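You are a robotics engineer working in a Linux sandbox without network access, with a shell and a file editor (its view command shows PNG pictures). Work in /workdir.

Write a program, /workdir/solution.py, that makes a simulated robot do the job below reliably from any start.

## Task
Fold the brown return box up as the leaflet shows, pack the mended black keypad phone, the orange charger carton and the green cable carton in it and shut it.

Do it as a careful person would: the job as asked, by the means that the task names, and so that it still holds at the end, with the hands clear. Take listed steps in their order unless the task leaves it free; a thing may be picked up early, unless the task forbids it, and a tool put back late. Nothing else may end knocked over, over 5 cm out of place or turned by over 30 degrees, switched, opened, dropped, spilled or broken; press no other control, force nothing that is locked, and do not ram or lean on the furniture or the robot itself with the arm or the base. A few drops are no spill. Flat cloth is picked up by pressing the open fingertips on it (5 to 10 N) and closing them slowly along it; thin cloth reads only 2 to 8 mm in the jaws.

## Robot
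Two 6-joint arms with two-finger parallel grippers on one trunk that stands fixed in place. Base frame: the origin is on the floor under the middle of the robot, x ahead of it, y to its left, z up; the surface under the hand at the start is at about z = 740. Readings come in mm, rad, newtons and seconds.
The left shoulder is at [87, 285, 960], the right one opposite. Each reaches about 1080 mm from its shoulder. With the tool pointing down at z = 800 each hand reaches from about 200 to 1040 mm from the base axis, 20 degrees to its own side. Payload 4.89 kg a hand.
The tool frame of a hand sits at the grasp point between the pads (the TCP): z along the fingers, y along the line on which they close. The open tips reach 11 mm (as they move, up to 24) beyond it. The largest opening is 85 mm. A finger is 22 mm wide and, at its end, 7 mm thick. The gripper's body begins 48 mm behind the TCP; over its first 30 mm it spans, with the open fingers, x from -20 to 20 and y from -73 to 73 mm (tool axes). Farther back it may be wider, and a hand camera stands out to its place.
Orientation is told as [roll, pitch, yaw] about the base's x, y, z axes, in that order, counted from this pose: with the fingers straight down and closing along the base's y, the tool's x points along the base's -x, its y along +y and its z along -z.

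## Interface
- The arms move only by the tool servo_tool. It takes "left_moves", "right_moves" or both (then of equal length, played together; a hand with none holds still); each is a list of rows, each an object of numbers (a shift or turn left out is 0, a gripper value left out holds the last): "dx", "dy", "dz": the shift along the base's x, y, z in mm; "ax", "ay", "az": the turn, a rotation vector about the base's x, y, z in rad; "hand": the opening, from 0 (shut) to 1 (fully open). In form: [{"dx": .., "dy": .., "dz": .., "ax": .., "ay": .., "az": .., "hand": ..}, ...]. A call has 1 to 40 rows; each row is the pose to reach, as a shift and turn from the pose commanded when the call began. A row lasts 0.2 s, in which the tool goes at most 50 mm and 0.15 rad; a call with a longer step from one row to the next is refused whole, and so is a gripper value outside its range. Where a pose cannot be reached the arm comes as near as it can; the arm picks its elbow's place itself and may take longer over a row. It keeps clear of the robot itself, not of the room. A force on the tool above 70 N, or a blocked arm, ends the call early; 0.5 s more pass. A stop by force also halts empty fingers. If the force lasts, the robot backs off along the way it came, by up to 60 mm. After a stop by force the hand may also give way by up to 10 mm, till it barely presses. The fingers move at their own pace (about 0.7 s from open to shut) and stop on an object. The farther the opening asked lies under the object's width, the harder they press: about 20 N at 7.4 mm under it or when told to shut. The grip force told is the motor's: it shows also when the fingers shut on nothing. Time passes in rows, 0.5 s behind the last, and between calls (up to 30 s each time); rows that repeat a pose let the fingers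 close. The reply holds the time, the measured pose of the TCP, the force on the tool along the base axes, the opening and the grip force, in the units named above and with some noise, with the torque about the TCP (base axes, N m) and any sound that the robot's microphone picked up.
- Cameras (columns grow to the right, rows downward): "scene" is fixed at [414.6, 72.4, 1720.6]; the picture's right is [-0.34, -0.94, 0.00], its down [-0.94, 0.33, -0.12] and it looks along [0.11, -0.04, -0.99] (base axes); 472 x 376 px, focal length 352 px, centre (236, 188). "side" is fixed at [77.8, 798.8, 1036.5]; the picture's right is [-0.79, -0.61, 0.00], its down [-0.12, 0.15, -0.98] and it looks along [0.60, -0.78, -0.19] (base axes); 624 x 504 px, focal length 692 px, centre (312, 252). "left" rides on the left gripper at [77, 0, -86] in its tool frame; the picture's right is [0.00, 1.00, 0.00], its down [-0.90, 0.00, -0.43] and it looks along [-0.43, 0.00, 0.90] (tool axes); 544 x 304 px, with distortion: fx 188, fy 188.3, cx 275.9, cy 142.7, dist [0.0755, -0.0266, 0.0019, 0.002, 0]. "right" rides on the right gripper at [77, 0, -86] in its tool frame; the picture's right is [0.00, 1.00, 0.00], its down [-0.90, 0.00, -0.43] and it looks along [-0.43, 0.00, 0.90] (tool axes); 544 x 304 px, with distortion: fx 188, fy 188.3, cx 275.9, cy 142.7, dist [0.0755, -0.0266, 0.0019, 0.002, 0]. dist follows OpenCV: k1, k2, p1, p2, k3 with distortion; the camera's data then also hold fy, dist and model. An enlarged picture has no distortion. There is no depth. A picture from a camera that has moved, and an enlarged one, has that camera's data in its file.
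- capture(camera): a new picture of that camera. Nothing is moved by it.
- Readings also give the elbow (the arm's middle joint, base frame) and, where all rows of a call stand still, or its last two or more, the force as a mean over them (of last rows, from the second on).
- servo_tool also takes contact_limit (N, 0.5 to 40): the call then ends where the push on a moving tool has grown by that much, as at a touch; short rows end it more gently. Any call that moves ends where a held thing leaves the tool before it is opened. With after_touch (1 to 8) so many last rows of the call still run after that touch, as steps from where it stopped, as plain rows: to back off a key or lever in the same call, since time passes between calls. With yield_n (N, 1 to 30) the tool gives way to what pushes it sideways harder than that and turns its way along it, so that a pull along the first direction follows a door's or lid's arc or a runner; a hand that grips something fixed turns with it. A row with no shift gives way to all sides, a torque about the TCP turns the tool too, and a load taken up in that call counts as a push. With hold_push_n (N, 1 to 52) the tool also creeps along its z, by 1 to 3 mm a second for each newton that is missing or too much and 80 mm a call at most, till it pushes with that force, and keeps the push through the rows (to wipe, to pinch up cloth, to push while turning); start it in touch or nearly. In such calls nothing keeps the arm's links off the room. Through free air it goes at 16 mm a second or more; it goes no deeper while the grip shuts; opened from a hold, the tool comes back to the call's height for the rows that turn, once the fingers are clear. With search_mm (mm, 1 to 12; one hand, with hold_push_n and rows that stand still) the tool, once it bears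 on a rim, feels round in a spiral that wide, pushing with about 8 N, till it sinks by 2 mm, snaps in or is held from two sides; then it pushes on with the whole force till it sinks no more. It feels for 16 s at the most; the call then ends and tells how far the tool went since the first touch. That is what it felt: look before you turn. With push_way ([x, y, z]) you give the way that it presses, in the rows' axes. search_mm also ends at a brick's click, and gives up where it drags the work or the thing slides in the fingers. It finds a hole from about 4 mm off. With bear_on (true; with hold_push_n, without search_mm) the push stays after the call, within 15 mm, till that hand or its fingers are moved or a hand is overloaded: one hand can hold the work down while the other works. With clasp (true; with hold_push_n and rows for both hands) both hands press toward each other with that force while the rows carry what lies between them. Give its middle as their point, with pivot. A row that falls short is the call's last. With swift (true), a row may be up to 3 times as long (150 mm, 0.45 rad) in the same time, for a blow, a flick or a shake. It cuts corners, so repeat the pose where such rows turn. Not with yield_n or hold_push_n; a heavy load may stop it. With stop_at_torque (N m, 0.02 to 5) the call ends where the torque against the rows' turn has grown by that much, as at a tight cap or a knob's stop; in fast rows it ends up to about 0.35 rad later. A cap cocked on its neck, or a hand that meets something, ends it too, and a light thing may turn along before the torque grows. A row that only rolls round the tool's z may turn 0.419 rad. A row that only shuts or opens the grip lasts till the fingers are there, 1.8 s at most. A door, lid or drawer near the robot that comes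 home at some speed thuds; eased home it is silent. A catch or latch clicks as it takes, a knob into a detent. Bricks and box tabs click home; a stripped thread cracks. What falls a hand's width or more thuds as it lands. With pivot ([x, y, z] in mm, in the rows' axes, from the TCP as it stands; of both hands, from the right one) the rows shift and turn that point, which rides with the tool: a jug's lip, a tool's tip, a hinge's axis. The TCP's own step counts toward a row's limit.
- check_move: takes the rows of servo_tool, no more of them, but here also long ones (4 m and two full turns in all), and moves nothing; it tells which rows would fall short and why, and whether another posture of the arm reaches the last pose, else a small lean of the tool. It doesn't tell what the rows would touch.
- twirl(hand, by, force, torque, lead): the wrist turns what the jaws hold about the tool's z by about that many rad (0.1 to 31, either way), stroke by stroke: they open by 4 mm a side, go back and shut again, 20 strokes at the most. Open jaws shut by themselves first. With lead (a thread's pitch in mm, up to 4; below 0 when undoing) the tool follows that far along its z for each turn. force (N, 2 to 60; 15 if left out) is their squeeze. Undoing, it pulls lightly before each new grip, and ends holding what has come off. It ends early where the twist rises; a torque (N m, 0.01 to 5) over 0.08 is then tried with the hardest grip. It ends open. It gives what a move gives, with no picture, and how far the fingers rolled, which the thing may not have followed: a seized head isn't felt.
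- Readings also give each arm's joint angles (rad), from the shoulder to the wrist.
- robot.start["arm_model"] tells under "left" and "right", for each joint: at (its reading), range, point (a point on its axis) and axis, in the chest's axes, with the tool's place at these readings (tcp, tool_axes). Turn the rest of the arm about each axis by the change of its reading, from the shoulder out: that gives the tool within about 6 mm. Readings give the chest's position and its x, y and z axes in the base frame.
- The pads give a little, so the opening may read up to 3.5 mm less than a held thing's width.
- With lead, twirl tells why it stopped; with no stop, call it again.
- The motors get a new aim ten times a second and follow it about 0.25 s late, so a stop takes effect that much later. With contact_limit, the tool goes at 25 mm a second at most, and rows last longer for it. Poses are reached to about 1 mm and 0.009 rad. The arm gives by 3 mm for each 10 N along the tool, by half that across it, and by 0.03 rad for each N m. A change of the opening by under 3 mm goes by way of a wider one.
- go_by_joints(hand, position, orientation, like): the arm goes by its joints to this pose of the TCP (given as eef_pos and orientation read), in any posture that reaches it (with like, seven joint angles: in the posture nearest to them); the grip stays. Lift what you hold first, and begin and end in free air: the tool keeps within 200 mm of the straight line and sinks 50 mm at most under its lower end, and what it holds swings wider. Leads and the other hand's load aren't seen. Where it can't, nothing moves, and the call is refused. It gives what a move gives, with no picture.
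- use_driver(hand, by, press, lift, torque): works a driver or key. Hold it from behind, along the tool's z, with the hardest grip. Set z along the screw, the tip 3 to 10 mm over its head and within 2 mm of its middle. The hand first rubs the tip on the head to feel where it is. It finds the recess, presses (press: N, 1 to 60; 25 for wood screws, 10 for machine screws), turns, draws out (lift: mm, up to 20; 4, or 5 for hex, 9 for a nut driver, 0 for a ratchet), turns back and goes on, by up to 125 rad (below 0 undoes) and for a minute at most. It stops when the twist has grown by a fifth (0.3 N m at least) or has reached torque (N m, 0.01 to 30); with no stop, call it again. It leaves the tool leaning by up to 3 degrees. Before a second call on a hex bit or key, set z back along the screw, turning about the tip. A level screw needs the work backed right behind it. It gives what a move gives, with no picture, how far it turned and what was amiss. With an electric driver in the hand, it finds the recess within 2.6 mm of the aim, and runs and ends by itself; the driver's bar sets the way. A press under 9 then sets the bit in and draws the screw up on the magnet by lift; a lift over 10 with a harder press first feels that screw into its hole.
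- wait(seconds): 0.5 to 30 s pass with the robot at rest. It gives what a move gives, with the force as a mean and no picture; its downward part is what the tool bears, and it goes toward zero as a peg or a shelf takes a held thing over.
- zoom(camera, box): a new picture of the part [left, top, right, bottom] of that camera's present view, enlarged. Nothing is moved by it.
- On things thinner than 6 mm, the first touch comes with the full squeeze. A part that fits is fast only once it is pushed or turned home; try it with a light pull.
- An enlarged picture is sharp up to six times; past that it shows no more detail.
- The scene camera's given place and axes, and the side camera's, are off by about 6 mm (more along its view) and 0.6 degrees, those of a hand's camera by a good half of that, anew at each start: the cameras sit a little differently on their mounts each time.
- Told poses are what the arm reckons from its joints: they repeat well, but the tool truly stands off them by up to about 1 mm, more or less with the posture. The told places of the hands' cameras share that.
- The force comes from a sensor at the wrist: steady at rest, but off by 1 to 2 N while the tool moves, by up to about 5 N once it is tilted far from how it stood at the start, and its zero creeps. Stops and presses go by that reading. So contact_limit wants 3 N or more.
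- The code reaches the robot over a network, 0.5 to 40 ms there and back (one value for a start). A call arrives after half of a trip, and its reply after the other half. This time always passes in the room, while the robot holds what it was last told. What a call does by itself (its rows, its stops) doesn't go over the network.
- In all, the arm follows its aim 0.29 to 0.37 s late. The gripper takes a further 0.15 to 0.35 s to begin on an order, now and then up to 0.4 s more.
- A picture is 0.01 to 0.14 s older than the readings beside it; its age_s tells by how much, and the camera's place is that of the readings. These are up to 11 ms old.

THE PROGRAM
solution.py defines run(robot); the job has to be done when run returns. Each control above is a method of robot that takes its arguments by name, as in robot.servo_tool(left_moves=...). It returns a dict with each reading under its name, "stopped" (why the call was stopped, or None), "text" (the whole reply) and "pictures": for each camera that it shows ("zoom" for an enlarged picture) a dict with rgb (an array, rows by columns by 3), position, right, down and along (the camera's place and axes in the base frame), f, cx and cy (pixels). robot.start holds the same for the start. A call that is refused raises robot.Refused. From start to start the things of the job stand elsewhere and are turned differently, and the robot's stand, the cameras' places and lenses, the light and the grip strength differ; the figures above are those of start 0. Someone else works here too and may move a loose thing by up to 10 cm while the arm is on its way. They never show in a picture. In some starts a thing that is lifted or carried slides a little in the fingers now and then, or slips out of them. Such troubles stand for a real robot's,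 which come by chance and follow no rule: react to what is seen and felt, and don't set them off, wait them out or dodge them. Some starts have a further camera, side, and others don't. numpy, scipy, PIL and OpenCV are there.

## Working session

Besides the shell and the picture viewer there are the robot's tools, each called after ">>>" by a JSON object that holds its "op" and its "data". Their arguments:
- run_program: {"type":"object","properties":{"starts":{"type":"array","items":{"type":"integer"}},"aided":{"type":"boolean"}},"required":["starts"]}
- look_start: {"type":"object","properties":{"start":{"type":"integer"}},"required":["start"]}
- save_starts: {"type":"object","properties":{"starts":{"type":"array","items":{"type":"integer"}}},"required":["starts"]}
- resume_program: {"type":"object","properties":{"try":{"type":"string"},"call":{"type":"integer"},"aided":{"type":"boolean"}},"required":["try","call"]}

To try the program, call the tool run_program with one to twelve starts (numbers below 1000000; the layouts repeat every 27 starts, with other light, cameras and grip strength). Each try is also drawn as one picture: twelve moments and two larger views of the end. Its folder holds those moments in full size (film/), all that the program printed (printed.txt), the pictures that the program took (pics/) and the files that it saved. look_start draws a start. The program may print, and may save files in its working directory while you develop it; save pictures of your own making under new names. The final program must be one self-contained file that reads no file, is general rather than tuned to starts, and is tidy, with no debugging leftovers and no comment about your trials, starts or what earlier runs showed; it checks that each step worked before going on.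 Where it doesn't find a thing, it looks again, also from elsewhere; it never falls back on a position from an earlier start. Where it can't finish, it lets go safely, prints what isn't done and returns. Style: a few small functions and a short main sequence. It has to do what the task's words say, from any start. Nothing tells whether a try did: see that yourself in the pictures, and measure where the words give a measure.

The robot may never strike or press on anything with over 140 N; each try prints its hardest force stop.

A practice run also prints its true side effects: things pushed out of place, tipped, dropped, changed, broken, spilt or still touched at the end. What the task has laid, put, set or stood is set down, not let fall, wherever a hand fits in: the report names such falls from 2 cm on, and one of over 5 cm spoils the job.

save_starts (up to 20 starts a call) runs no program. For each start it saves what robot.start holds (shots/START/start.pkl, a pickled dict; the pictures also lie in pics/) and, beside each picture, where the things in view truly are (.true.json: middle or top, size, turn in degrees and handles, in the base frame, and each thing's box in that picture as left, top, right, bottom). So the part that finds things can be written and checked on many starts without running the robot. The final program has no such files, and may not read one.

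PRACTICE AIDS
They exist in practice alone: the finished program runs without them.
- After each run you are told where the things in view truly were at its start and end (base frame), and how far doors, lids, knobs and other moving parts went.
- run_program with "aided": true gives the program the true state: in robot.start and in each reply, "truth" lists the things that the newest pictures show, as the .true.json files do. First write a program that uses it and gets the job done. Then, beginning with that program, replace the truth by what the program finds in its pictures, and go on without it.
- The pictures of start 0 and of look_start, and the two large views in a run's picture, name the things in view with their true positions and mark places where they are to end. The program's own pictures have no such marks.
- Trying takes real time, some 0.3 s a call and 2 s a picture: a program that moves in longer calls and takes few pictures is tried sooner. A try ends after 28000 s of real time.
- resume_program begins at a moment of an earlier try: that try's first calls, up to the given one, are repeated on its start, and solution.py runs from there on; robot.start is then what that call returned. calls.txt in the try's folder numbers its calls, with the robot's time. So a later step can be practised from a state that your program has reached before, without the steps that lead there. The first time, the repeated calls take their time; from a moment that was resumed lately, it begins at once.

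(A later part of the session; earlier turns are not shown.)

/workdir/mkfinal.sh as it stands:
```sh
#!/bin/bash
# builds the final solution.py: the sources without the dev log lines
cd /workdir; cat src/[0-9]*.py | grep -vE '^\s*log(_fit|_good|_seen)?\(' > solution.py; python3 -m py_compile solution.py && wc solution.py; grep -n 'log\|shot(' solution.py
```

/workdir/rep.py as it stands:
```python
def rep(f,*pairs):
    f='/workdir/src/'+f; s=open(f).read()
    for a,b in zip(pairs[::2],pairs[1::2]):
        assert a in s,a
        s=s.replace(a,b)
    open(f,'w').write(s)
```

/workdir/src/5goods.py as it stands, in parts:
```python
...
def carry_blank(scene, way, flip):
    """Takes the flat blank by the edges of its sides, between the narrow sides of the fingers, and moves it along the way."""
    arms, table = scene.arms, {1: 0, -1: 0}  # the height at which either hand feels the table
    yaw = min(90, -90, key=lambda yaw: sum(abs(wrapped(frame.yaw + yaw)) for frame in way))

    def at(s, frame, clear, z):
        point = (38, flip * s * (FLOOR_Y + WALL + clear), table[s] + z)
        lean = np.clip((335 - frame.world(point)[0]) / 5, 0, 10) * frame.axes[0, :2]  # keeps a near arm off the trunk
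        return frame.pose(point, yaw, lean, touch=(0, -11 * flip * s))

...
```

```bash
cd /workdir && ./mkfinal.sh; awk 'length>125{print FILENAME": "FNR": "length}' solution.py; cat solution.py | sed -n 1,470p
```

```text
 1001  6293 48913 solution.py
286:        """Warmth, greenness and brightness of each pixel against those of the table, on log scales."""
287:        r, g, b = np.log(cv2.GaussianBlur(rgb.astype(np.float32), (0, 0), 0.7) + 4).transpose(2, 0, 1)
solution.py: 648: 126
"""Folds the return box as its leaflet shows, packs the phone and the two cartons in it and shuts it.

Everything is found with the hands' cameras. One hand holds the card down while the shut fingers of the
other fold it, and each step is looked at before the next. Lengths are in mm, angles in degrees.
"""
from collections import namedtuple
from contextlib import suppress
from functools import partial

import cv2
import numpy as np
from scipy.optimize import least_squares
from scipy.spatial.transform import Rotation

SIDE = {"left": 1, "right": -1}
OTHER = {"left": "right", "right": "left"}
DOWN = np.diag([-1.0, 1.0, -1.0])  # the tool's axes at orientation [0, 0, 0]
OPEN = 85.0
TABLE = 740.0


class Missed(Exception):
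    """A step went wrong, and may be tried again."""


class Failed(Exception):
    """The job can't be finished."""


def require(condition, otherwise):
    if not condition:
        raise Missed(otherwise)


# ---------------------------------------------------------------- frames and arms

def vec(*xs):
    return np.array(xs, float)


def polar(radius, angle):
    return radius * vec(np.cos(np.radians(angle)), np.sin(np.radians(angle)))


def turn(x=0.0, y=0.0, z=0.0):
    """Rotation matrix of a rotation vector."""
    return Rotation.from_rotvec([x, y, z], degrees=True).as_matrix()


def wrapped(angle, period=360):
    return (angle + period / 2) % period - period / 2


def tip_reach(gap):
    """How far the fingertips stand beyond the TCP at this opening."""
    return float(np.interp(gap, [0, 20, 40, 60, 85], [24, 24, 22.3, 18.8, 11]))


class Frame:
    """A level frame, on the table unless a height is given."""

    def __init__(self, x, y, yaw=0.0, z=TABLE):
        self.origin, self.yaw, self.axes = vec(x, y, z), yaw, turn(z=yaw)

    def world(self, p):
        return np.asarray(p, float) @ self.axes.T + self.origin

    def local(self, p):
        return (np.asarray(p, float) - self.origin) @ self.axes

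    def near(self, other, mm, degrees, period=360):
        return np.linalg.norm((self.origin - other.origin)[:2]) < mm and abs(wrapped(self.yaw - other.yaw, period)) < degrees

    def pose(self, point, yaw=0.0, lean=(0, 0), gap=0.0, touch=(0, 0)):
        """The pose of a hand whose fingertips are at `point`: their middle, or the spot `touch` (x, y) beside it.
        The hand's body leans by so many degrees toward x and y."""
        tilt = turn(-lean[1], lean[0])
        tcp = vec(*point) - tilt @ vec(*touch, -tip_reach(gap))
        return self.world(tcp), self.axes @ tilt @ turn(z=yaw) @ DOWN, gap


class Arms:
    """Both arms, moved through lists of poses (position, axes, opening)."""

    def __init__(self, robot):
        self.robot, self.state, self.clicks = robot, robot.start, 0
        self.aim = {hand: self.pose(hand) for hand in SIDE}

    def pose(self, hand):
        axes = Rotation.from_euler("xyz", self.state[hand + "_orientation"]).as_matrix() @ DOWN
        return vec(*self.state[hand + "_eef_pos"]), axes, self.state[hand + "_opening"]

    def force(self, hand):
        return vec(*self.state[hand + "_contact_force"])

    def above_aim(self, hand):
        return self.pose(hand)[0][2] - self.aim[hand][0][2]

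    def note(self, reply):
        self.state = reply
        self.clicks += reply["text"].partition("heard:")[2].count("click")

    def wait(self, seconds):
        self.note(self.robot.wait(seconds=seconds))

    def steps(self, hand, poses, speed):
        """The way through the poses, cut into rows of 0.2 s at `speed` mm/s."""
        rows, (p, axes, _) = [], self.aim[hand]
        for q, new_axes, gap in poses:
            spin = Rotation.from_matrix(new_axes @ axes.T).as_rotvec()
            n = max(1, int(np.ceil(max(np.linalg.norm(q - p) / (0.2 * speed), np.linalg.norm(spin) / 0.14) - 0.01)))
            for t in np.arange(1, n + 1) / n:
                rows.append((p + (q - p) * t, Rotation.from_rotvec(spin * t).as_matrix() @ axes, gap))
            p, axes = q, new_axes
        return rows

    def row(self, hand, pose):
        p, axes, _ = self.aim[hand]
        numbers = [*(pose[0] - p), *Rotation.from_matrix(pose[1] @ axes.T).as_rotvec(), np.clip(pose[2] / OPEN, 0, 1)]
        return dict(zip(("dx", "dy", "dz", "ax", "ay", "az", "hand"), map(float, numbers)))

    def move(self, speed=230.0, touch=None, **ways):
        """Moves the hands named through their poses. With `touch` (N) it ends at a touch and tells if there was one."""
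        for hand, poses in ways.items():
            p, axes, gap = self.aim[hand]
            if np.trace(poses[0][1] @ axes.T) < -0.85:  # a half turn has to go by the middle of the wrist's range
                self.go(hand, (p, DOWN, gap))
        rows = {hand: self.steps(hand, poses, speed) for hand, poses in ways.items()}
        count = max(map(len, rows.values()))
        for first in range(0, count, 40):
            call = {"contact_limit": touch} if touch else {}
            for hand, way in rows.items():
                part = [way[i * len(way) // count] for i in range(count)][first:first + 40]
                call[hand + "_moves"] = [self.row(hand, pose) for pose in part]
                self.aim[hand] = part[-1]
            self.note(self.robot.servo_tool(**call))
            stopped, short = self.state["stopped"], "hand out of reach" in self.state["text"]
            if stopped or short:
                for hand in SIDE if stopped else ways:
                    self.aim[hand] = (*self.pose(hand)[:2], self.aim[hand][2])
                if stopped and "as much as was asked" in stopped:
                    return True
                raise Missed(stopped or "a pose is out of reach")
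        return False

    def go(self, hand, *poses, **options):
        return self.move(**{hand: poses}, **options)

    def both(self, way, **options):
        """Moves both hands; `way` gives the poses for the left (1) and the right (-1) one."""
        return self.move(**{hand: way(s) for hand, s in SIDE.items()}, **options)

    def shifted(self, hand, by, gap=None):
        p, axes, old_gap = self.aim[hand]
        return p + by, axes, old_gap if gap is None else gap

    def rise(self, height=110):
        """Takes the hands that are lower straight up to this height over the table."""
        lack = {hand: TABLE + height - self.aim[hand][0][2] for hand in SIDE}
        ways = {hand: [self.shifted(hand, vec(0, 0, mm))] for hand, mm in lack.items() if mm > 5}
        if ways:
            self.move(150, **ways)

    def let_go(self):
        """Sets down what the right hand may still hold, and takes the hands up."""
        (p, axes, gap), opening = self.aim["right"], self.pose("right")[2]
        if opening > gap + 4:
            self.go("right", (vec(*p[:2], TABLE + 20), axes, gap), touch=4)
            self.go("right", self.shifted("right", 0, opening + 8))
        self.rise()


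# ---------------------------------------------------------------- the box and the goods
# The box's frame lies under the middle of its floor; x runs toward the lid, y to the left.

FLOOR_X, FLOOR_Y, WALL, CARD = 61.5, 96.5, 47.0, 3.0
EAR_X, FRONT = 58.2, 98.9  # FRONT: from the front wall's crease to the inner wall's edge
LID, LIP, WING_Y = 113.0, 38.5, 92.0  # LIP: the width of the lid's flap and wings
FLAP_X = FLOOR_X + WALL + LID
MIDDLE = vec(48, 0, 0)  # of the flat blank


def strip(x0, x1, y0, y1=None):
    """The outline of a panel that lies evenly about the x axis."""
    return [(x0, y0), (x1, y1 or y0), (x1, -(y1 or y0)), (x0, -y0)]


PANELS = {  # name: the panel it hangs on, a point of the crease, the crease's axis, the outline
    "floor": (None, (0, 0), (0, 0), strip(-FLOOR_X, FLOOR_X, FLOOR_Y)),
    "front wall": ("floor", (-FLOOR_X, 0), (0, 1), strip(-FLOOR_X, -108.6, 98.7)),
    "wall top": ("front wall", (-108.6, 0), (0, 1), strip(-108.6, -115.6, 94)),
    "inner wall": ("wall top", (-115.6, 0), (0, 1), strip(-115.6, -160.4, 91)),
    "back wall": ("floor", (FLOOR_X, 0), (0, -1), strip(FLOOR_X, 108.5, FLOOR_Y)),
    "lid": ("back wall", (108.5, 0), (0, -1), strip(108.5, FLAP_X, 92.8)),
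    "flap": ("lid", (FLAP_X, 0), (0, -1), strip(FLAP_X, 259.7, 87, 74.5)),
}
LEFT_PANELS = {
    "side": ("floor", (0, FLOOR_Y), (1, 0), [(-58.5, 96.5), (58.5, 96.5), (58.5, 143.7), (-58.5, 143.7)]),
    "back ear": ("{} side", (EAR_X, 0), (0, -1), [(58, 100), (112.7, 100), (112.7, 131), (93, 141.8), (58, 141.8)]),
    "front ear": ("{} side", (-EAR_X, 0), (0, 1), [(-58, 100), (-117.7, 100), (-117.7, 131), (-97.5, 141.8), (-58, 141.8)]),
    "wing": ("lid", (0, WING_Y), (1, 0), [(215, 92), (199, 130.7), (157, 130.7), (131, 116), (120, 105), (115, 92)]),
    "tab": ("inner wall", (0, 0), (0, 0), [(-160, 37), (-163.5, 37), (-163.5, 70), (-160, 70)]),
}
PANELS.update({f"{hand} {name}": (parent.format(hand), vec(1, s) * crease, vec(s, 1) * axis, vec(1, s) * outline)
               for hand, s in SIDE.items() for name, (parent, crease, axis, outline) in LEFT_PANELS.items()})

# twist: the hand's yaw against the long side; grip: where the fingertips take it (ahead of its middle, and how high);
# spot: its place and yaw in the box, where the fingers have room beside it
Good = namedtuple("Good", "name colour length width height twist grip spot")
GOODS = [Good("phone", "black", 104, 45, 16, 0, (-8, 3), (25, 30, 90)),
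         Good("charger carton", "orange", 68, 44, 24, 0, (-13, 11), (1, -50, 0)),
         Good("cable carton", "green", 70, 38, 18, -90, (0, 6), (-23, 25, 90))]


def prism(outline, height):
    return np.array([(x, y, z) for z in (0, height) for x, y in outline], float)


def body(good):
    return prism(strip(-good.length / 2, good.length / 2, good.width / 2), good.height)


def panels(box, folds):
    """The corners of each panel, with the creases at these angles."""
    placed, solids = {None: (box.axes, box.origin)}, []
    for name, (parent, crease, axis, outline) in PANELS.items():
        (axes, shift), hinge = placed[parent], vec(*crease, CARD / 2)
        bend = turn(*vec(*axis) * folds.get(name, 0))
        placed[name] = axes, shift = axes @ bend, axes @ (hinge - bend @ hinge) + shift
        solids.append(prism(outline, CARD) @ axes.T + shift)
    return solids


def blank_at(middle, yaw):
    """The frame of the blank that has its middle here."""
    return Frame(*(middle - turn(z=yaw) @ MIDDLE)[:2], yaw)


# ---------------------------------------------------------------- seeing

CELL = 3.0  # of the map of the table
MAP = np.stack(np.meshgrid(np.arange(120, 1020, CELL), np.arange(-480, 540, CELL), TABLE, indexing="ij"), -1)[:, :, 0]


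def grown(mask, by):
    """The mask grown by so many cells, or shrunk if that is negative."""
    disc = cv2.getStructuringElement(cv2.MORPH_ELLIPSE, (2 * abs(by) + 1,) * 2)
    return (cv2.dilate if by > 0 else cv2.erode)(mask.astype(np.uint8), disc) > 0


def solid(mask):
    """The mask without its thin lines and specks."""
    return grown(grown(mask, -2), 2)


def patch_sizes(mask):
    """The size of the patch of the mask that each cell belongs to."""
    _, labels, stats, _ = cv2.connectedComponentsWithStats(mask.astype(np.uint8))
    return stats[labels, cv2.CC_STAT_AREA] * mask


def largest(mask):
    sizes = patch_sizes(mask)
    return mask & (sizes == sizes.max())


def cells_between(low, high):
    return ((MAP[..., :2] >= low) & (MAP[..., :2] <= high)).all(2)


def footprint(solids):
    """The cells of the map under these convex bodies."""
    mask = np.zeros(MAP.shape[:2], np.uint8)
    for corners in solids:
        cv2.fillConvexPoly(mask, cv2.convexHull(np.round((corners - MAP[0, 0])[:, 1::-1] / CELL).astype(np.int32)), 1)
    return mask > 0


class Camera:
    """What is learnt about a hand's camera: the table's colour in it, and how far it sits off its told place."""

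    def __init__(self):
        self.tint, self.error = None, np.zeros(6)

    def colours(self, rgb):
        """Warmth, greenness and brightness of each pixel against those of the table, on log scales."""
        r, g, b = np.log(cv2.GaussianBlur(rgb.astype(np.float32), (0, 0), 0.7) + 4).transpose(2, 0, 1)
        colours = np.dstack([r - b, 2 * g - r - b, (r + g + b) / 3])
        lit = colours[(colours[..., 2] > 4.1) & (abs(colours[..., 1] - 0.07) < 0.2)]
        if self.tint is None:  # the table is the bluest of the large areas
            levels = np.arange(-0.8, 0.3, 0.02)
            warmth = next((w for w in levels if np.sum(abs(lit[:, 0] - w) < 0.05) > 0.025 * r.size), -0.35) + 0.04
        else:
            warmth = self.tint[0]
        table = lit[abs(lit[:, 0] - warmth) < 0.12]
        if self.tint is None or len(table) > 0.03 * r.size:
            self.tint = np.median(table, 0)
        return (colours - self.tint).transpose(2, 0, 1)


class View:
    """A picture from a hand's camera, sorted into colours."""

    def __init__(self, picture, camera, gap):
        self.camera, self.position = camera, vec(*picture["position"])
        self.axes = np.array([picture[way] for way in ("right", "down", "along")])
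        f, cx, cy = (picture[name] for name in ("f", "cx", "cy"))
        self.lens = np.array([[f, 0, cx], [0, picture.get("fy", f), cy], [0, 0, 1]])
        self.distortion = vec(*picture.get("dist", [0] * 5))
        warm, green, light = camera.colours(picture["rgb"])
        rows, columns = np.indices(warm.shape)
        down, aside = (rows - cy) / f, abs(columns - cx) / f
        fingers = down > 0.03 + gap / 800 + 0.4 * np.maximum(aside - 0.15 - gap / 230, 0)
        fingers &= (aside > gap / 280) | (down > 0.7)
        plain = abs(green) < 0.25
        table = (abs(warm) < 0.18) & plain & (light > -0.6)
        card = (warm > 0.6) & (warm < 1.0) & plain & (light > -1.1)
        sheet = patch_sizes(solid(card)) > 1500  # in bright light a carton's orange is as pale as card
        ground = sheet | solid(table & (warm < 0.15 + 0.16 * light) & (picture["rgb"].min(2) < 220))
        thing = solid(~(ground | fingers))
        self.masks = {"table": table, "bare": solid(table & (warm + green < 0.17)),
                      "card": card, "ground": ground, "thing": thing,
                      "orange": thing & (warm > np.interp(light, [-0.6, -0.15], [1.05, 0.88])) & (light > -1.1),
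                      "green": thing & (green > 0.45) & (light > -1.1),
                      "black": thing & (light < -0.6) & (warm < 0.55)}

    def project(self, points):
        """Where points of the room appear in a picture of focal length 1 without distortion."""
        error = self.camera.error
        inside = ((points - self.position) @ self.axes.T + error[:3]) @ turn(*error[3:]).T
        return inside[..., :2] / np.maximum(inside[..., 2:], 10)

    def sample(self, points, *names):
        """Whether the picture shows these colours at these points of the room."""
        rays = self.project(points).reshape(-1, 2).clip(-1.6, 1.6)
        pixels = cv2.projectPoints(np.c_[rays, np.ones(len(rays))], np.zeros(3), np.zeros(3), self.lens, self.distortion)[0]
        x, y = np.round(pixels[:, 0]).astype(int).T
        height, width = self.masks["table"].shape
        within = (x >= 0) & (x < width) & (y >= 0) & (y < height) & (abs(rays) < 1.6).all(1)
        return [(within & self.masks[name][y % height, x % width]).reshape(points.shape[:-1]) for name in names]

    def border(self, inner, outer):
        """Points of the picture where two colours meet."""
        y, x = np.nonzero(grown(self.masks[inner], 2) & grown(self.masks[outer], 2))
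        pixels = np.c_[x, y][::3].astype(float)
        return cv2.undistortPoints(pixels[:, None], self.lens, self.distortion)[:, 0] if len(x) else np.zeros((0, 2))

    def outside(self, solids, points):
        """How many pixels the points lie outside the outline of the convex bodies."""
        nearest = np.full(len(points), np.inf)
        for corners in solids:
            flat = self.project(corners)
            hull = flat[cv2.convexHull(flat.astype(np.float32), returnPoints=False)[:, 0]]
            normals = (np.roll(hull, -1, 0) - hull)[:, ::-1] * (1, -1)
            normals /= np.linalg.norm(normals, axis=1, keepdims=True) + 1e-12
            nearest = np.minimum(nearest, (points @ normals.T - (hull * normals).sum(1)).max(1))
        return nearest * self.lens[0, 0]


class Borders:
    """The borders between two colours in some views, to which the outline of a shape is fitted."""

    def __init__(self, views, inner, outer, around, within):
        self.points = [(view, view.border(inner, outer)) for view in views]
        self.points = [(view, points[abs(view.outside(around, points)) < within]) for view, points in self.points]

    def gaps(self, solids):
        return np.concatenate([view.outside(solids, points) for view, points in self.points])

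    def misfit(self, solids, scale=2.0):
        gaps = self.gaps(solids) / scale
        return gaps / np.sqrt(1 + gaps ** 2)

    def share(self, solids):
        """The share of the border near the bodies that lies on their outline."""
        gaps = abs(self.gaps(solids))
        return np.sum(gaps < 2.5) / (np.sum(gaps < 10) + 20)

    def fit(self, shape, guess, doubt):
        """Changes the numbers in `guess` till the bodies that `shape` makes of them match the borders."""
        numbers = guess = vec(*guess)
        for scale in (6, 1.5):
            numbers = least_squares(lambda n: np.r_[self.misfit(shape(n), scale), (n - guess) / doubt], numbers,
                                    x_scale=doubt, ftol=1e-4, max_nfev=25).x
        return numbers


def chart(views, *names, height=0.0):
    """Maps that tell where the views show these colours, so high over the table."""
    return np.any([view.sample(MAP + vec(0, 0, height), *names) for view in views], axis=0)


def search(score, ring_score, shape, yaws):
    """The frame in which the footprint of `shape` covers most of one score, and a ring round it most of the other."""
    centre, found = (150, 170), []
    for yaw in yaws:
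        mask = footprint(shape(Frame(*MAP[centre][:2], yaw)))
        ring = grown(mask, 5) & ~mask
        reach = abs(np.argwhere(ring) - centre).max()
        part = np.s_[centre[0] - reach:centre[0] + reach + 1, centre[1] - reach:centre[1] + reach + 1]
        match = sum(cv2.filter2D(np.float32(values), -1, np.float32(pattern[part]), borderType=cv2.BORDER_CONSTANT)
                    for values, pattern in ((score, mask), (ring_score, ring)))
        found.append((match.max(), Frame(*MAP.reshape(-1, 3)[match.argmax(), :2], yaw)))
    return max(found, key=lambda pair: pair[0])[1]


def search_box(views, folds, yaws):
    card, table = 1.0 * chart(views, "card", "table")
    return search(card - table, table - card, lambda frame: panels(frame, folds), yaws)


def fit_box(views, box, folds, creases=()):
    """Fits the box, and the angles of the creases named, to the views. Returns them, or None if it doesn't fit."""
    folds, borders = dict(folds), Borders(views, "card", "table", panels(box, folds), 60)
    box = Frame(*borders.fit(lambda n: panels(Frame(*n), folds), [*box.origin[:2], box.yaw], vec(50, 50, 20)))
    for name in creases:
        cost = lambda angle: np.sum(borders.misfit(panels(box, {**folds, name: angle})) ** 2) + abs(angle - folds[name]) / 8
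        folds[name] = min(range(-45, 106, 3), key=cost)
    loose = [name for name in ("back wall", "lid", "flap", "left wing", "right wing") if name in folds]
    state = lambda n: (Frame(*n[:3]), {**folds, **dict(zip(loose, n[3:]))})
    found = state(borders.fit(lambda n: panels(*state(n)), [*box.origin[:2], box.yaw, *map(folds.get, loose)],
                              vec(50, 50, 20, *[5] * len(loose))))
    return found if borders.share(panels(*found)) > 0.85 else None


def find_box(views, box, folds, creases):
    """Fits the box where it was last, with the creases at the angles expected or half of them; or else round the best
    match on the map, which raised panels blur."""
    def guesses():
        yield box, {**folds, **creases}
        yield box, {**folds, **{name: angle / 2 for name, angle in creases.items()}}
        rough = search_box(views, {**folds, **creases}, box.yaw + np.arange(-45, 46, 3))
        for x in (0, -25, 25, -50, 50):
            yield Frame(*rough.world((x, 0, 0))[:2], rough.yaw), {**folds, **creases}
    return next(filter(None, (fit_box(views, *guess, creases) for guess in guesses())), None)


def calibrate(views, cameras, box):
    """Fits the cameras' errors to views of the flat blank from different sides."""
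    def shape(numbers):
        for camera, error in zip(cameras, numbers[3:].reshape(-1, 6)):
            camera.error = error
        return panels(Frame(*numbers[:3]), {})
    doubt = np.r_[50, 50, 20, np.tile([1.5, 1.5, 1.5, 0.15, 0.15, 0.15], len(cameras))]
    borders = Borders(views, "card", "table", panels(box, {}), 24)
    solids = shape(borders.fit(shape, np.r_[box.origin[:2], box.yaw, np.zeros(6 * len(cameras))], doubt))
    return borders.share(solids) > 0.75


def find_good(views, good, area, box):
    """The frame of a good, if the views show it in that area of the map."""
    foreign = [other.colour for other in GOODS if other.colour not in (good.colour, "black")]
    ground = chart(views, "ground")[0] | chart(views, "ground", height=good.height)[0]
    thing, own, *others = 1.0 * (chart(views, "thing", good.colour, *foreign, height=good.height) & area & ~ground)
    shape = lambda frame: [frame.world(body(good))]
    rough = search(thing + 2 * own - ground - 4 * sum(others), ground - thing, shape, range(-90, 90, 10))
    z = TABLE + CARD * all(abs(box.local(rough.origin)[:2]) < (FLOOR_X, FLOOR_Y))
    borders = Borders(views, "thing", "ground", shape(rough), 12)
    found = Frame(*borders.fit(lambda n: shape(Frame(*n, z)), [*rough.origin[:2], rough.yaw], vec(10, 10, 10)), z)
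    top = footprint(shape(found))
    return found if own[top].mean() > 0.06 and thing[top].mean() > 0.4 and borders.share(shape(found)) > 0.35 else None


# ---------------------------------------------------------------- what is known of the room
# A station is where the left hand takes a picture: x, y, z, yaw and lean. The right hand mirrors it.

WIDE = [(0, 240, 380, -90, -8), (0, 110, 380, -90, 0)]
CLOSE = [(0, 100, 170, -90, 0), (-20, 125, 200, 0, 0), (-30, 150, 200, 60, 0)]
```

```bash
cd /workdir && sed -n 470,565p solution.py; echo .......; sed -n 690,1001p solution.py
```

```text
class Scene:
    """Looks at the table, and keeps what was last seen of it, of the box and its creases, and of the goods."""

    def __init__(self, robot):
        self.arms, self.cameras = Arms(robot), {hand: Camera() for hand in SIDE}
        self.box, self.folds, self.goods, self.views = None, {}, {}, []
        self.corners, self.leaflet = None, None

    def pictures(self, *hands):
        self.arms.wait(0.5)
        shots = {hand: self.arms.robot.capture(camera=hand)["pictures"][hand] for hand in hands}
        return [View(shot, self.cameras[hand], self.arms.pose(hand)[2]) for hand, shot in shots.items()]

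    def visit(self, spot, stations):
        """The views from these stations over a spot of the table."""
        views, frame = [], Frame(*spot[:2])
        self.arms.rise()
        for x, y, z, yaw, lean in stations:
            self.arms.both(lambda s: [frame.pose((x, y * s, z), yaw * s, (0, lean * s), OPEN)])
            views += self.pictures(*SIDE)
        return views

    def survey(self):
        """Finds the flat blank, learns the cameras' errors from it and maps the table."""
        for x in (530, 450, 580):
            wide = self.visit((x, 30), WIDE)
            self.box = search_box(wide, {}, range(-180, 180, 4))
            close = self.visit(self.box.world(MIDDLE), CLOSE)
            found = calibrate(close, self.cameras.values(), self.box) and fit_box(close, self.box, {})
            if found:
                self.box = found[0]
                self.map_table(wide)
                return self.find_goods(GOODS, wide)
        raise Failed("the flat box isn't to be seen")

    def map_table(self, views):
        """Finds the table's edges, where long rows and columns of it end, and the part that the leaflet hides."""
        (table, bare), blank = chart(views, "table", "bare"), footprint(panels(self.box, {}))
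        x, y = MAP[(bare | blank).sum(1) > 100, 0, 0], MAP[0, (bare | blank).sum(0) > 100, 1]
        require(len(x) and len(y), "the table isn't to be seen")
        self.corners = vec(x[0], y[0]), vec(MAP[bare.sum(1) > 20, 0, 0][-1], y[-1])
        hidden = cells_between(*self.corners) & ~solid(table) & ~grown(blank, 3)
        self.leaflet = footprint([MAP[hidden & grown(largest(grown(hidden, -9)), 13)]])

    def area(self):
        """Where goods may lie; they can reach over onto the table to the right."""
        return cells_between(self.corners[0] - (-6, 70), self.corners[1] - 6) & ~grown(self.leaflet, 2)

    def find_goods(self, goods, views=None):
        for x in (self.corners[0][0] + 250, 450, 580):
            views = views or self.visit((max(x, 450), 30), WIDE)
            found = {good: find_good(views, good, self.area(), self.box) for good in goods}
            self.goods.update(found)
            goods, views = [good for good in goods if not found[good]], None
            if not goods:
                return
        raise Failed(f"the {goods[0].name} isn't to be seen")

    def look(self, creases=(), x=MIDDLE[0]):
        """Finds the box anew and measures the creases named; `creases` tells the angles that are expected."""
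        for station in CLOSE + WIDE:
            self.views = self.visit(self.box.world((x, 0, 0)), [station])
            found = find_box(self.views, self.box, self.folds, dict(creases))
            if found:
                self.box, self.folds = found
                return
        raise Failed("the box isn't to be seen")

    def off_leaflet(self, box):
        """The frame, brought toward the robot till the blank and the fingers at its sides clear the leaflet."""
        near = grown(self.leaflet, 4)
        while (footprint(carried(box)) & near).any():
            box = Frame(box.origin[0] - CELL, box.origin[1], box.yaw)
        return box

    def work_place(self, before=195, behind=0):
        """Where the box is folded: within easy reach, with so much table before its middle and room behind its flap."""
        front, y = self.corners[0][0], min(self.corners[1][1] - 185, 220)
        x = np.clip(430, front + before, front + 230)
        return Frame(self.off_leaflet(Frame(x + behind, y)).origin[0] - behind, y)


def carried(box):
    """The flat blank with the fingers that carry it."""
    return panels(box, {}) + [box.world(prism(strip(20, 56, 172), 0))]


# ---------------------------------------------------------------- moving the goods, with the right hand

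def span(good):
    return good.length if good.twist else good.width


def gripping(good, place, up, gap):
    """The pose of the hand that holds the good so far above this place."""
.......
            if blocking:
                park(scene, blocking[0], zone)
                continue
            if scene.box.near(goal, 12, 4):
                return
            if -110 < way[0].yaw < 85:
                carry_blank(scene, way, 1)
            else:  # too far for the arms: the hands take it the other way round for a first part
                carry_blank(scene, [frame for frame in way if not -98 < frame.yaw < 73], -1)
        except Missed as why:
            print("trouble:", why)
            scene.arms.let_go()
        scene.look()
    raise Failed("the blank isn't laid out")


# ---------------------------------------------------------------- folding

class Flap:
    """A flap whose crease lies on the table, and the hand that pushes it with the narrow side of its shut fingers."""

    def __init__(self, scene, hand, crease, out, width):
        self.arms, self.box, self.hand = scene.arms, scene.box, hand
        self.crease, self.out, self.width = vec(*crease), vec(*out), width

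    def at(self, away, z, lean=0.0):
        return self.box.pose((*(self.crease + away * self.out), z), -90 * self.out[1], lean * self.out, touch=-11 * self.out)

    def arc(self, angle, radius, z=0.0, lean=0.0):
        return self.at(*polar(radius, angle) + (0, z), lean)

    def go(self, *poses, **options):
        self.arms.go(self.hand, *poses, **options)

    def hold(self, spot, yaw, lean, depth=6):
        """The other hand presses the card to the table at this spot, and this one comes down beside the flap."""
        holder, at = OTHER[self.hand], lambda z: self.box.pose((*spot, z), yaw, lean)
        self.arms.move(**{holder: [at(90)], self.hand: [self.at(self.width + 10, 90)]})
        self.arms.go(holder, at(45), at(12), speed=120)
        self.arms.go(holder, *map(at, (9, 7, 5, 3, 0, -depth)), speed=25)
        require(self.arms.force(holder)[2] > 8, "the card isn't held down")
        self.go(self.at(self.width + 10, 6))

    def catch(self, push):
        """Sets the fingertips on the table and presses them on the edge. Returns how far out and how high they are."""
        rest = self.arms.force(self.hand)
        self.go(self.at(self.width + 8, -3), speed=6)
        low = max(self.arms.above_aim(self.hand) - 3.3, -1.5)  # they may be beyond the table's edge
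        self.go(self.at(self.width + 8, low))
        reach = self.width - push / 2.5
        for _ in range(4):
            self.go(self.at(reach, low), speed=25)
            felt = (self.arms.force(self.hand) - rest) @ self.box.axes[:, :2] @ self.out
            reach += (felt - push) / 2.5
            if felt > 0.7 * push:
                return reach, low
        raise Missed("the flap's edge wasn't felt")

    def lift(self, push, lean=20):
        """Lifts the flat flap by friction on its edge, far enough for it to stay off the table."""
        reach, low = self.catch(push)
        up = [self.arc(angle, reach, low, np.interp(angle, [20, 50], [0, lean])) for angle in range(0, 56, 5)]
        self.go(*up, speed=40)
        self.go(self.arc(45, self.width + 2, 0, lean / 2), self.arc(30, self.width + 8),
                self.at(self.width + 10, 12), self.at(self.width + 10, 6), speed=100)

    def fold(self, most, seconds=0):
        """Gets under the lifted flap and folds it far past the upright, since it springs back."""
        over = lambda angle: self.arc(angle, self.width - 9, 2.5)
        self.go(*[self.arc(angle, self.width - 1.5, -9) for angle in (25, 35, 45, 60, 75, 90)],
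                *map(over, range(105, most - 14, 10)), speed=60)
        for angle in (most - 10, most):
            if self.arms.force(self.hand)[2] < 22:
                self.go(over(angle), speed=40)
        if seconds:
            self.arms.wait(seconds)
        self.go(*map(over, range(most - 15, 100, -15)), self.arc(80, self.width - 4), self.arc(55, self.width + 6),
                self.at(self.width, 90), speed=120)


def fold_side(scene, hand):
    s = SIDE[hand]
    side = Flap(scene, hand, (0, s * FLOOR_Y), (0, s), WALL)
    side.hold((0, -42 * s), 90 * s, (0, -20 * s))
    if scene.folds.get(hand + " side", 0) < 15:
        side.lift(10)
    side.fold(165, 3)


def fold_ears(scene, hand):
    """Sweeps the fingers round the creases of a side's ears, low down, and then sets that side upright again."""
    arms, box, s = scene.arms, scene.box, SIDE[hand]
    Flap(scene, hand, (0, s * FLOOR_Y), (0, s), WALL).hold((0, -42 * s), 90 * s, (0, -20 * s))

    def at(end, angle, z=9.0, clear=0.0):
        c, n = polar(1, angle)
        off, lean = 1.5 + 11 * abs(n) + 7 * abs(c) + clear, np.interp(angle, [60, 150], [1, 0])
        point = (end * (EAR_X + 30 * c + off * n), s * (99 - 30 * n + off * c), z)
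        return box.pose(point, 0, lean * vec(7 + end, 20 * s))
    for end in (1, -1):
        arms.go(hand, at(end, 0, 90, 48))
        sweep = [at(end, angle) for angle in np.linspace(0, 165, 10)]
        arms.go(hand, at(end, 0, 9, 48), at(end, 0, 9, 20), *sweep, speed=110)
        arms.go(hand, *[at(end, angle) for angle in (140, 115, 90, 70, 70)], at(end, 70, 40), at(end, 70, 90), speed=200)
    beside = lambda y, z: box.pose((0, s * y, z), 0, (0, 12 * s), touch=(0, -7 * s))
    arms.go(hand, beside(125, 90))
    arms.go(hand, beside(125, 30), beside(110, 30), beside(FLOOR_Y + 1, 30), beside(FLOOR_Y + 1, 30), speed=110)
    arms.go(hand, beside(115, 30), beside(120, 90))


def at_front(box, *points, edge=1, lean=0):
    """Poses of the right hand that bring its fingertips' far (1) or near (-1) edge to these points (x, z)."""
    return [box.pose((x, -42, z), 0, (lean, -15), touch=(11 * edge, 0)) for x, z in points]


def fold_front(scene):
    front = Flap(scene, "right", (-FLOOR_X, -24), (-1, 0), FRONT)
    front.hold((15, -5), -90, (20, 15), 9)
    if scene.folds.get("front wall", 0) < 35:
        roll_front(front, flat=scene.folds.get("inner wall", 0) < 15)
    else:
        raise_rolled_front(scene.arms, scene.box)
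    push_tabs(scene.arms, scene.box)


def roll_front(front, flat):
    """Raises the front wall, rolls its top and the inner wall over the ears and gets behind the inner wall's edge."""
    along = partial(at_front, front.box)
    if flat:
        reach, low = front.catch(6)
        curl = [(0.5, 5), (1.5, 10), (3, 16), (7, 25), (15, 36), (28, 45)]
        front.go(*[front.at(reach - inward, low + z) for inward, z in curl], speed=50)
        front.go(front.at(85, 38), front.at(106, 25), front.at(108, 15), *along((-170, 5)), speed=100)
    front.go(*along((-156, 5), (-149, 14), (-141, 28), (-129, 43), (-116, 55), (-100, 64), (-84, 72), (-69, 75),
                    (-54, 75), (-41, 72), (-30, 65)), speed=60)
    front.go(*along((-25, 56), (-22, 49), (-14, 47), (-6, 45), (-2, 38), (-2, 28), (-4, 20)), speed=40)
    front.go(*along((-6, 15), (-7, 5), (-16, 5)), speed=40)


def raise_rolled_front(arms, box):
    """Sets up a wall that has sprung open. The right hand bears on its top till the left stands behind the inner wall."""
    holder = lambda x, y, z: box.pose((x, y, z), -90, (20, 15))
    arms.go("right", *at_front(box, (-110, 25), (-85, 40), (-67, 46), (-65, 50), (-59, 53), (-55, 53), (-53, 45)), speed=40)
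    arms.go("left", holder(15, -5, 12), holder(0, 15, 11), holder(-21, 15, 10), speed=60)
    arms.go("left", *[holder(-21, 15, z) for z in (9, 7, 5, 3, 0, -9)], speed=25)
    arms.go("right", *at_front(box, (-53, 65), (4, 65), (4, 8), (4, 8), (-24, 8)), speed=60)


def push_tabs(arms, box):
    """Pushes the inner wall's foot till its tabs stand over their slots, and presses it down."""
    foot, top = partial(at_front, box, edge=-1, lean=4), partial(at_front, box, edge=0)
    for x in range(-48, -80, -3):
        arms.go("right", *foot((x, np.interp(x, (-57, -48), (8, 5.5)))), speed=25)
        wall = x + (arms.pose("right")[0] - arms.aim["right"][0]) @ box.axes[:, 0]  # the box gives way a little
        if wall < -57 and arms.force("right") @ box.axes[:, 0] > 22:
            break
    arms.go("right", *foot((x + 5, 6), (wall + 12, 6)), speed=15)
    arms.go("right", *foot((wall + 20, 8), (wall + 25, 70)), *top((wall - 2, 70)), speed=100)
    arms.go("right", *top((wall - 2, 52), (wall - 2, 39)), speed=30)


def square_tray(scene):
    """Takes the tray by its front wall and sets it straight, with room behind it for the lid."""
    arms, box, goal = scene.arms, scene.box, scene.work_place(130, 38)
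    at = lambda frame, z, gap: frame.pose((-58, 0, z), 90, (0, -10), gap)
    arms.move(left=[box.pose((20, 200, 170), -90, gap=OPEN)], right=[at(box, 90, 30)])
    arms.go("right", at(box, 55, 30))
    require(not arms.go("right", at(box, 20, 30), touch=8), "the fingers don't fit over the front wall")
    arms.go("right", at(box, 20, 0))
    arms.go("right", at(box, 21, 0), at(goal, 21, 0), at(goal, 20, 0), speed=100)
    arms.go("right", at(goal, 20, 30))
    scene.box = goal


def hold_lid(flap, depth=7):
    s = SIDE[OTHER[flap.hand]]
    flap.hold((175, 25 * s), -90 * s, (-10, 20 * s), depth)


def lift_lid_flap(scene):
    """Bends the lid's flap off the table, so that a finger can get under the lid."""
    flap = Flap(scene, "left", (FLAP_X, 25), (1, 0), LIP)
    hold_lid(flap, 12)
    flap.lift(16, 10)


def raise_back(scene):
    """Folds the back wall up, then lays the lid back on the table, where its wings can be folded."""
    back = Flap(scene, "left", (FLOOR_X, 40), (1, 0), WALL + LID + LIP)
    back.hold((-15, -25), 0, (-12, -20))
    up = [(3.8, 192), (10, 191), (20, 191), (30, 191), (45, 192), (60, 193), (75, 194), (90, 194), (100, 194)]
    away = [(90, 194), (80, 194), (65, 196), (52, 203), (45, 220), (50, 240)]
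    back.go(*[back.arc(*point, -9) for point in up], speed=100)
    back.go(*[back.arc(*point, -9) for point in away], speed=200)

    def inside(angle, radius):
        x, z = polar(radius, angle)
        return scene.box.pose((FLOOR_X + x, 30, z), -90, (-10, 20))
    back.go(back.arc(65, 240), inside(80, 220), inside(80, 150), inside(72, 113.5))
    back.go(*[inside(angle, 113.5) for angle in (60, 45, 30, 15, 6, 0, 0)], speed=100)


def fold_wing(scene, hand):
    s = SIDE[hand]
    wing = Flap(scene, hand, (178, s * WING_Y), (0, s), LIP)
    hold_lid(wing)
    if scene.folds.get(hand + " wing", 0) < 15:
        wing.lift(10)
    wing.fold(163, 3)


def fold_lid_flap(scene):
    flap = Flap(scene, "left", (FLAP_X, 40), (1, 0), LIP)
    hold_lid(flap)
    flap.fold(120)


# ---------------------------------------------------------------- shutting

def on_lid(wall, lid, along, flap=0.0, down=0.0):
    """A point (x, z) on the outside of the lid, or so far down its flap, at these angles of the creases."""
    inside = vec(FLOOR_X, CARD / 2) + polar(WALL, wall) + polar(along, wall + lid) + polar(down, wall + lid + flap)
    return inside + polar(CARD / 2, wall + lid + flap - 90)


def shut_lid(scene):
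    """The left hand brings the lid over. Then one of its fingers backs the box and the other presses the lid down,
    while the right hand tucks the flap in."""
    arms, box = scene.arms, scene.box
    behind = lambda p, lean=0: box.pose((p[0], 10, p[1]), 0, (lean, 15), touch=(-11, 0))
    before = lambda p: box.pose((p[0], -55, p[1]), 0, (-5, -15), touch=(11, 0))
    astride = lambda lean, x=62.5, z=42: box.pose((x, -40, z), -90, (lean, 3), OPEN, touch=(OPEN / 2, 0))
    rim = lambda x, z: box.pose((x, -70, z), 0, (-10, -25))
    under = lambda wall, lid, lean: behind(on_lid(wall, lid, LID) - polar(13, 90 - lean), lean)
    flap = lambda lid, angle: before(on_lid(90, lid, LID, angle, 22))
    arms.move(right=[rim(-58, 100), rim(-58, 60)], left=[behind((100, 195)), behind((245, 195), 5)])
    arms.move(right=[rim(-58, 45)], left=[behind((248, 60), 12), behind((240, 12), 18)], speed=150)
    arms.go("left", behind((215, 16), 18), under(10, 8, 18), under(25, 11, 12), under(40, 13, 5), under(55, 15, 0),
            *[behind(on_lid(wall, lid, 98)) for wall, lid in ((70, 17), (80, 19), (90, 21), (90, 33), (90, 45))], speed=120)
    arms.go("right", rim(-58, 56), rim(-100, 65), before((-90, 100)))
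    arms.go("left", *[behind(on_lid(90, lid, 98)) for lid in (52, 59, 66)], speed=60)
    arms.go("right", flap(58, 45), flap(66, 62), speed=80)
    arms.go("left", behind((-25, 115)), behind((50, 120), 10), astride(31, 80, 85), speed=150)
    arms.go("left", astride(31, 78, 44), astride(31), speed=80)
    arms.go("right", *[flap(66, angle) for angle in (75, 90, 100, 113)], speed=40)
    arms.move(right=[flap(71, 111), flap(77, 106)], left=[astride(18)], speed=30)
    arms.move(right=[before((-72, 54))], left=[astride(12)], speed=30)
    arms.move(right=[before((-90, 110))], left=[astride(12, 70, 32)], speed=80)


# ---------------------------------------------------------------- the job

def side_up(hand, ears):
    return {hand + " side": 90, hand + " back ear": ears, hand + " front ear": ears}


def tabs_clicked(scene):
    return scene.arms.clicks > 0


def lid_level(scene):
    return scene.folds["back wall"] + scene.folds["lid"] > 172


Step = namedtuple("Step", "name action creases x check", defaults=({}, 0, lambda scene: True))
STEPS = [  # creases: the angles that the step leaves; x: where the box is looked at after it
    Step("fold the right side", partial(fold_side, hand="right"), side_up("right", -35)),
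    Step("fold the left side", partial(fold_side, hand="left"), side_up("left", -35)),
    Step("fold the left ears", partial(fold_ears, hand="left"), side_up("left", 90)),
    Step("fold the right ears", partial(fold_ears, hand="right"), side_up("right", 90)),
    Step("fold the front wall", fold_front, {"front wall": 90, "wall top": 90, "inner wall": 90}, check=tabs_clicked),
    Step("set the tray straight", square_tray, {}, 100),
    Step("lift the lid's flap", lift_lid_flap, {"flap": 25}, 150),
    Step("fold the back wall", raise_back, {"back wall": 11, "flap": 25}, 150),
    Step("fold the left wing", partial(fold_wing, hand="left"), {"left wing": 90}, 150),
    Step("fold the right wing", partial(fold_wing, hand="right"), {"right wing": 90}, 150),
    Step("fold the lid's flap", fold_lid_flap, {"flap": 60}, 120),
    *[Step("pack the " + good.name, partial(pack, good=good), check=partial(in_box, good=good)) for good in GOODS],
    Step("shut the lid", shut_lid, {"back wall": 90, "lid": 90}, check=lid_level),
]


def do(scene, step):
    """Does a step, and does it again if it went wrong or a look shows that it didn't work."""
    for _ in range(3):
        try:
            step.action(scene)
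            smooth = True
        except Missed as why:
            print("trouble:", why)
            smooth = False
        scene.arms.let_go()
        scene.look(step.creases, step.x)
        folded = all(scene.folds[name] > max(angle - 20, angle / 2) for name, angle in step.creases.items() if angle > 0)
        if smooth and folded and step.check(scene):
            return
    raise Failed("I couldn't " + step.name)


def run(robot):
    scene, to_do = Scene(robot), list(STEPS)
    try:
        scene.survey()
        lay_out(scene)
        while to_do:
            do(scene, to_do[0])
            to_do.pop(0)
        print("the box is folded, packed and shut")
    except (Failed, Missed, robot.Refused) as why:
        print(f"{why}; not done:", ", ".join(step.name for step in to_do))
        with suppress(Missed, robot.Refused):
            scene.arms.let_go()
```

```bash
cd /workdir && python3 - <<'E'
from rep import rep
rep('5goods.py', '"""Takes the flat blank by the edges of its sides, between the narrow sides of the fingers, and moves it along the way."""', '"""Squeezes the flat blank between the narrow sides of the shut fingers and moves it along the way."""')
E
./mkfinal.sh; awk 'length>125{print FILENAME": "FNR": "length}' solution.py; cp solution.py dev/final_v1.py
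```

```text
 1001  6288 48893 solution.py
286:        """Warmth, greenness and brightness of each pixel against those of the table, on log scales."""
287:        r, g, b = np.log(cv2.GaussianBlur(rgb.astype(np.float32), (0, 0), 0.7) + 4).transpose(2, 0, 1)
```

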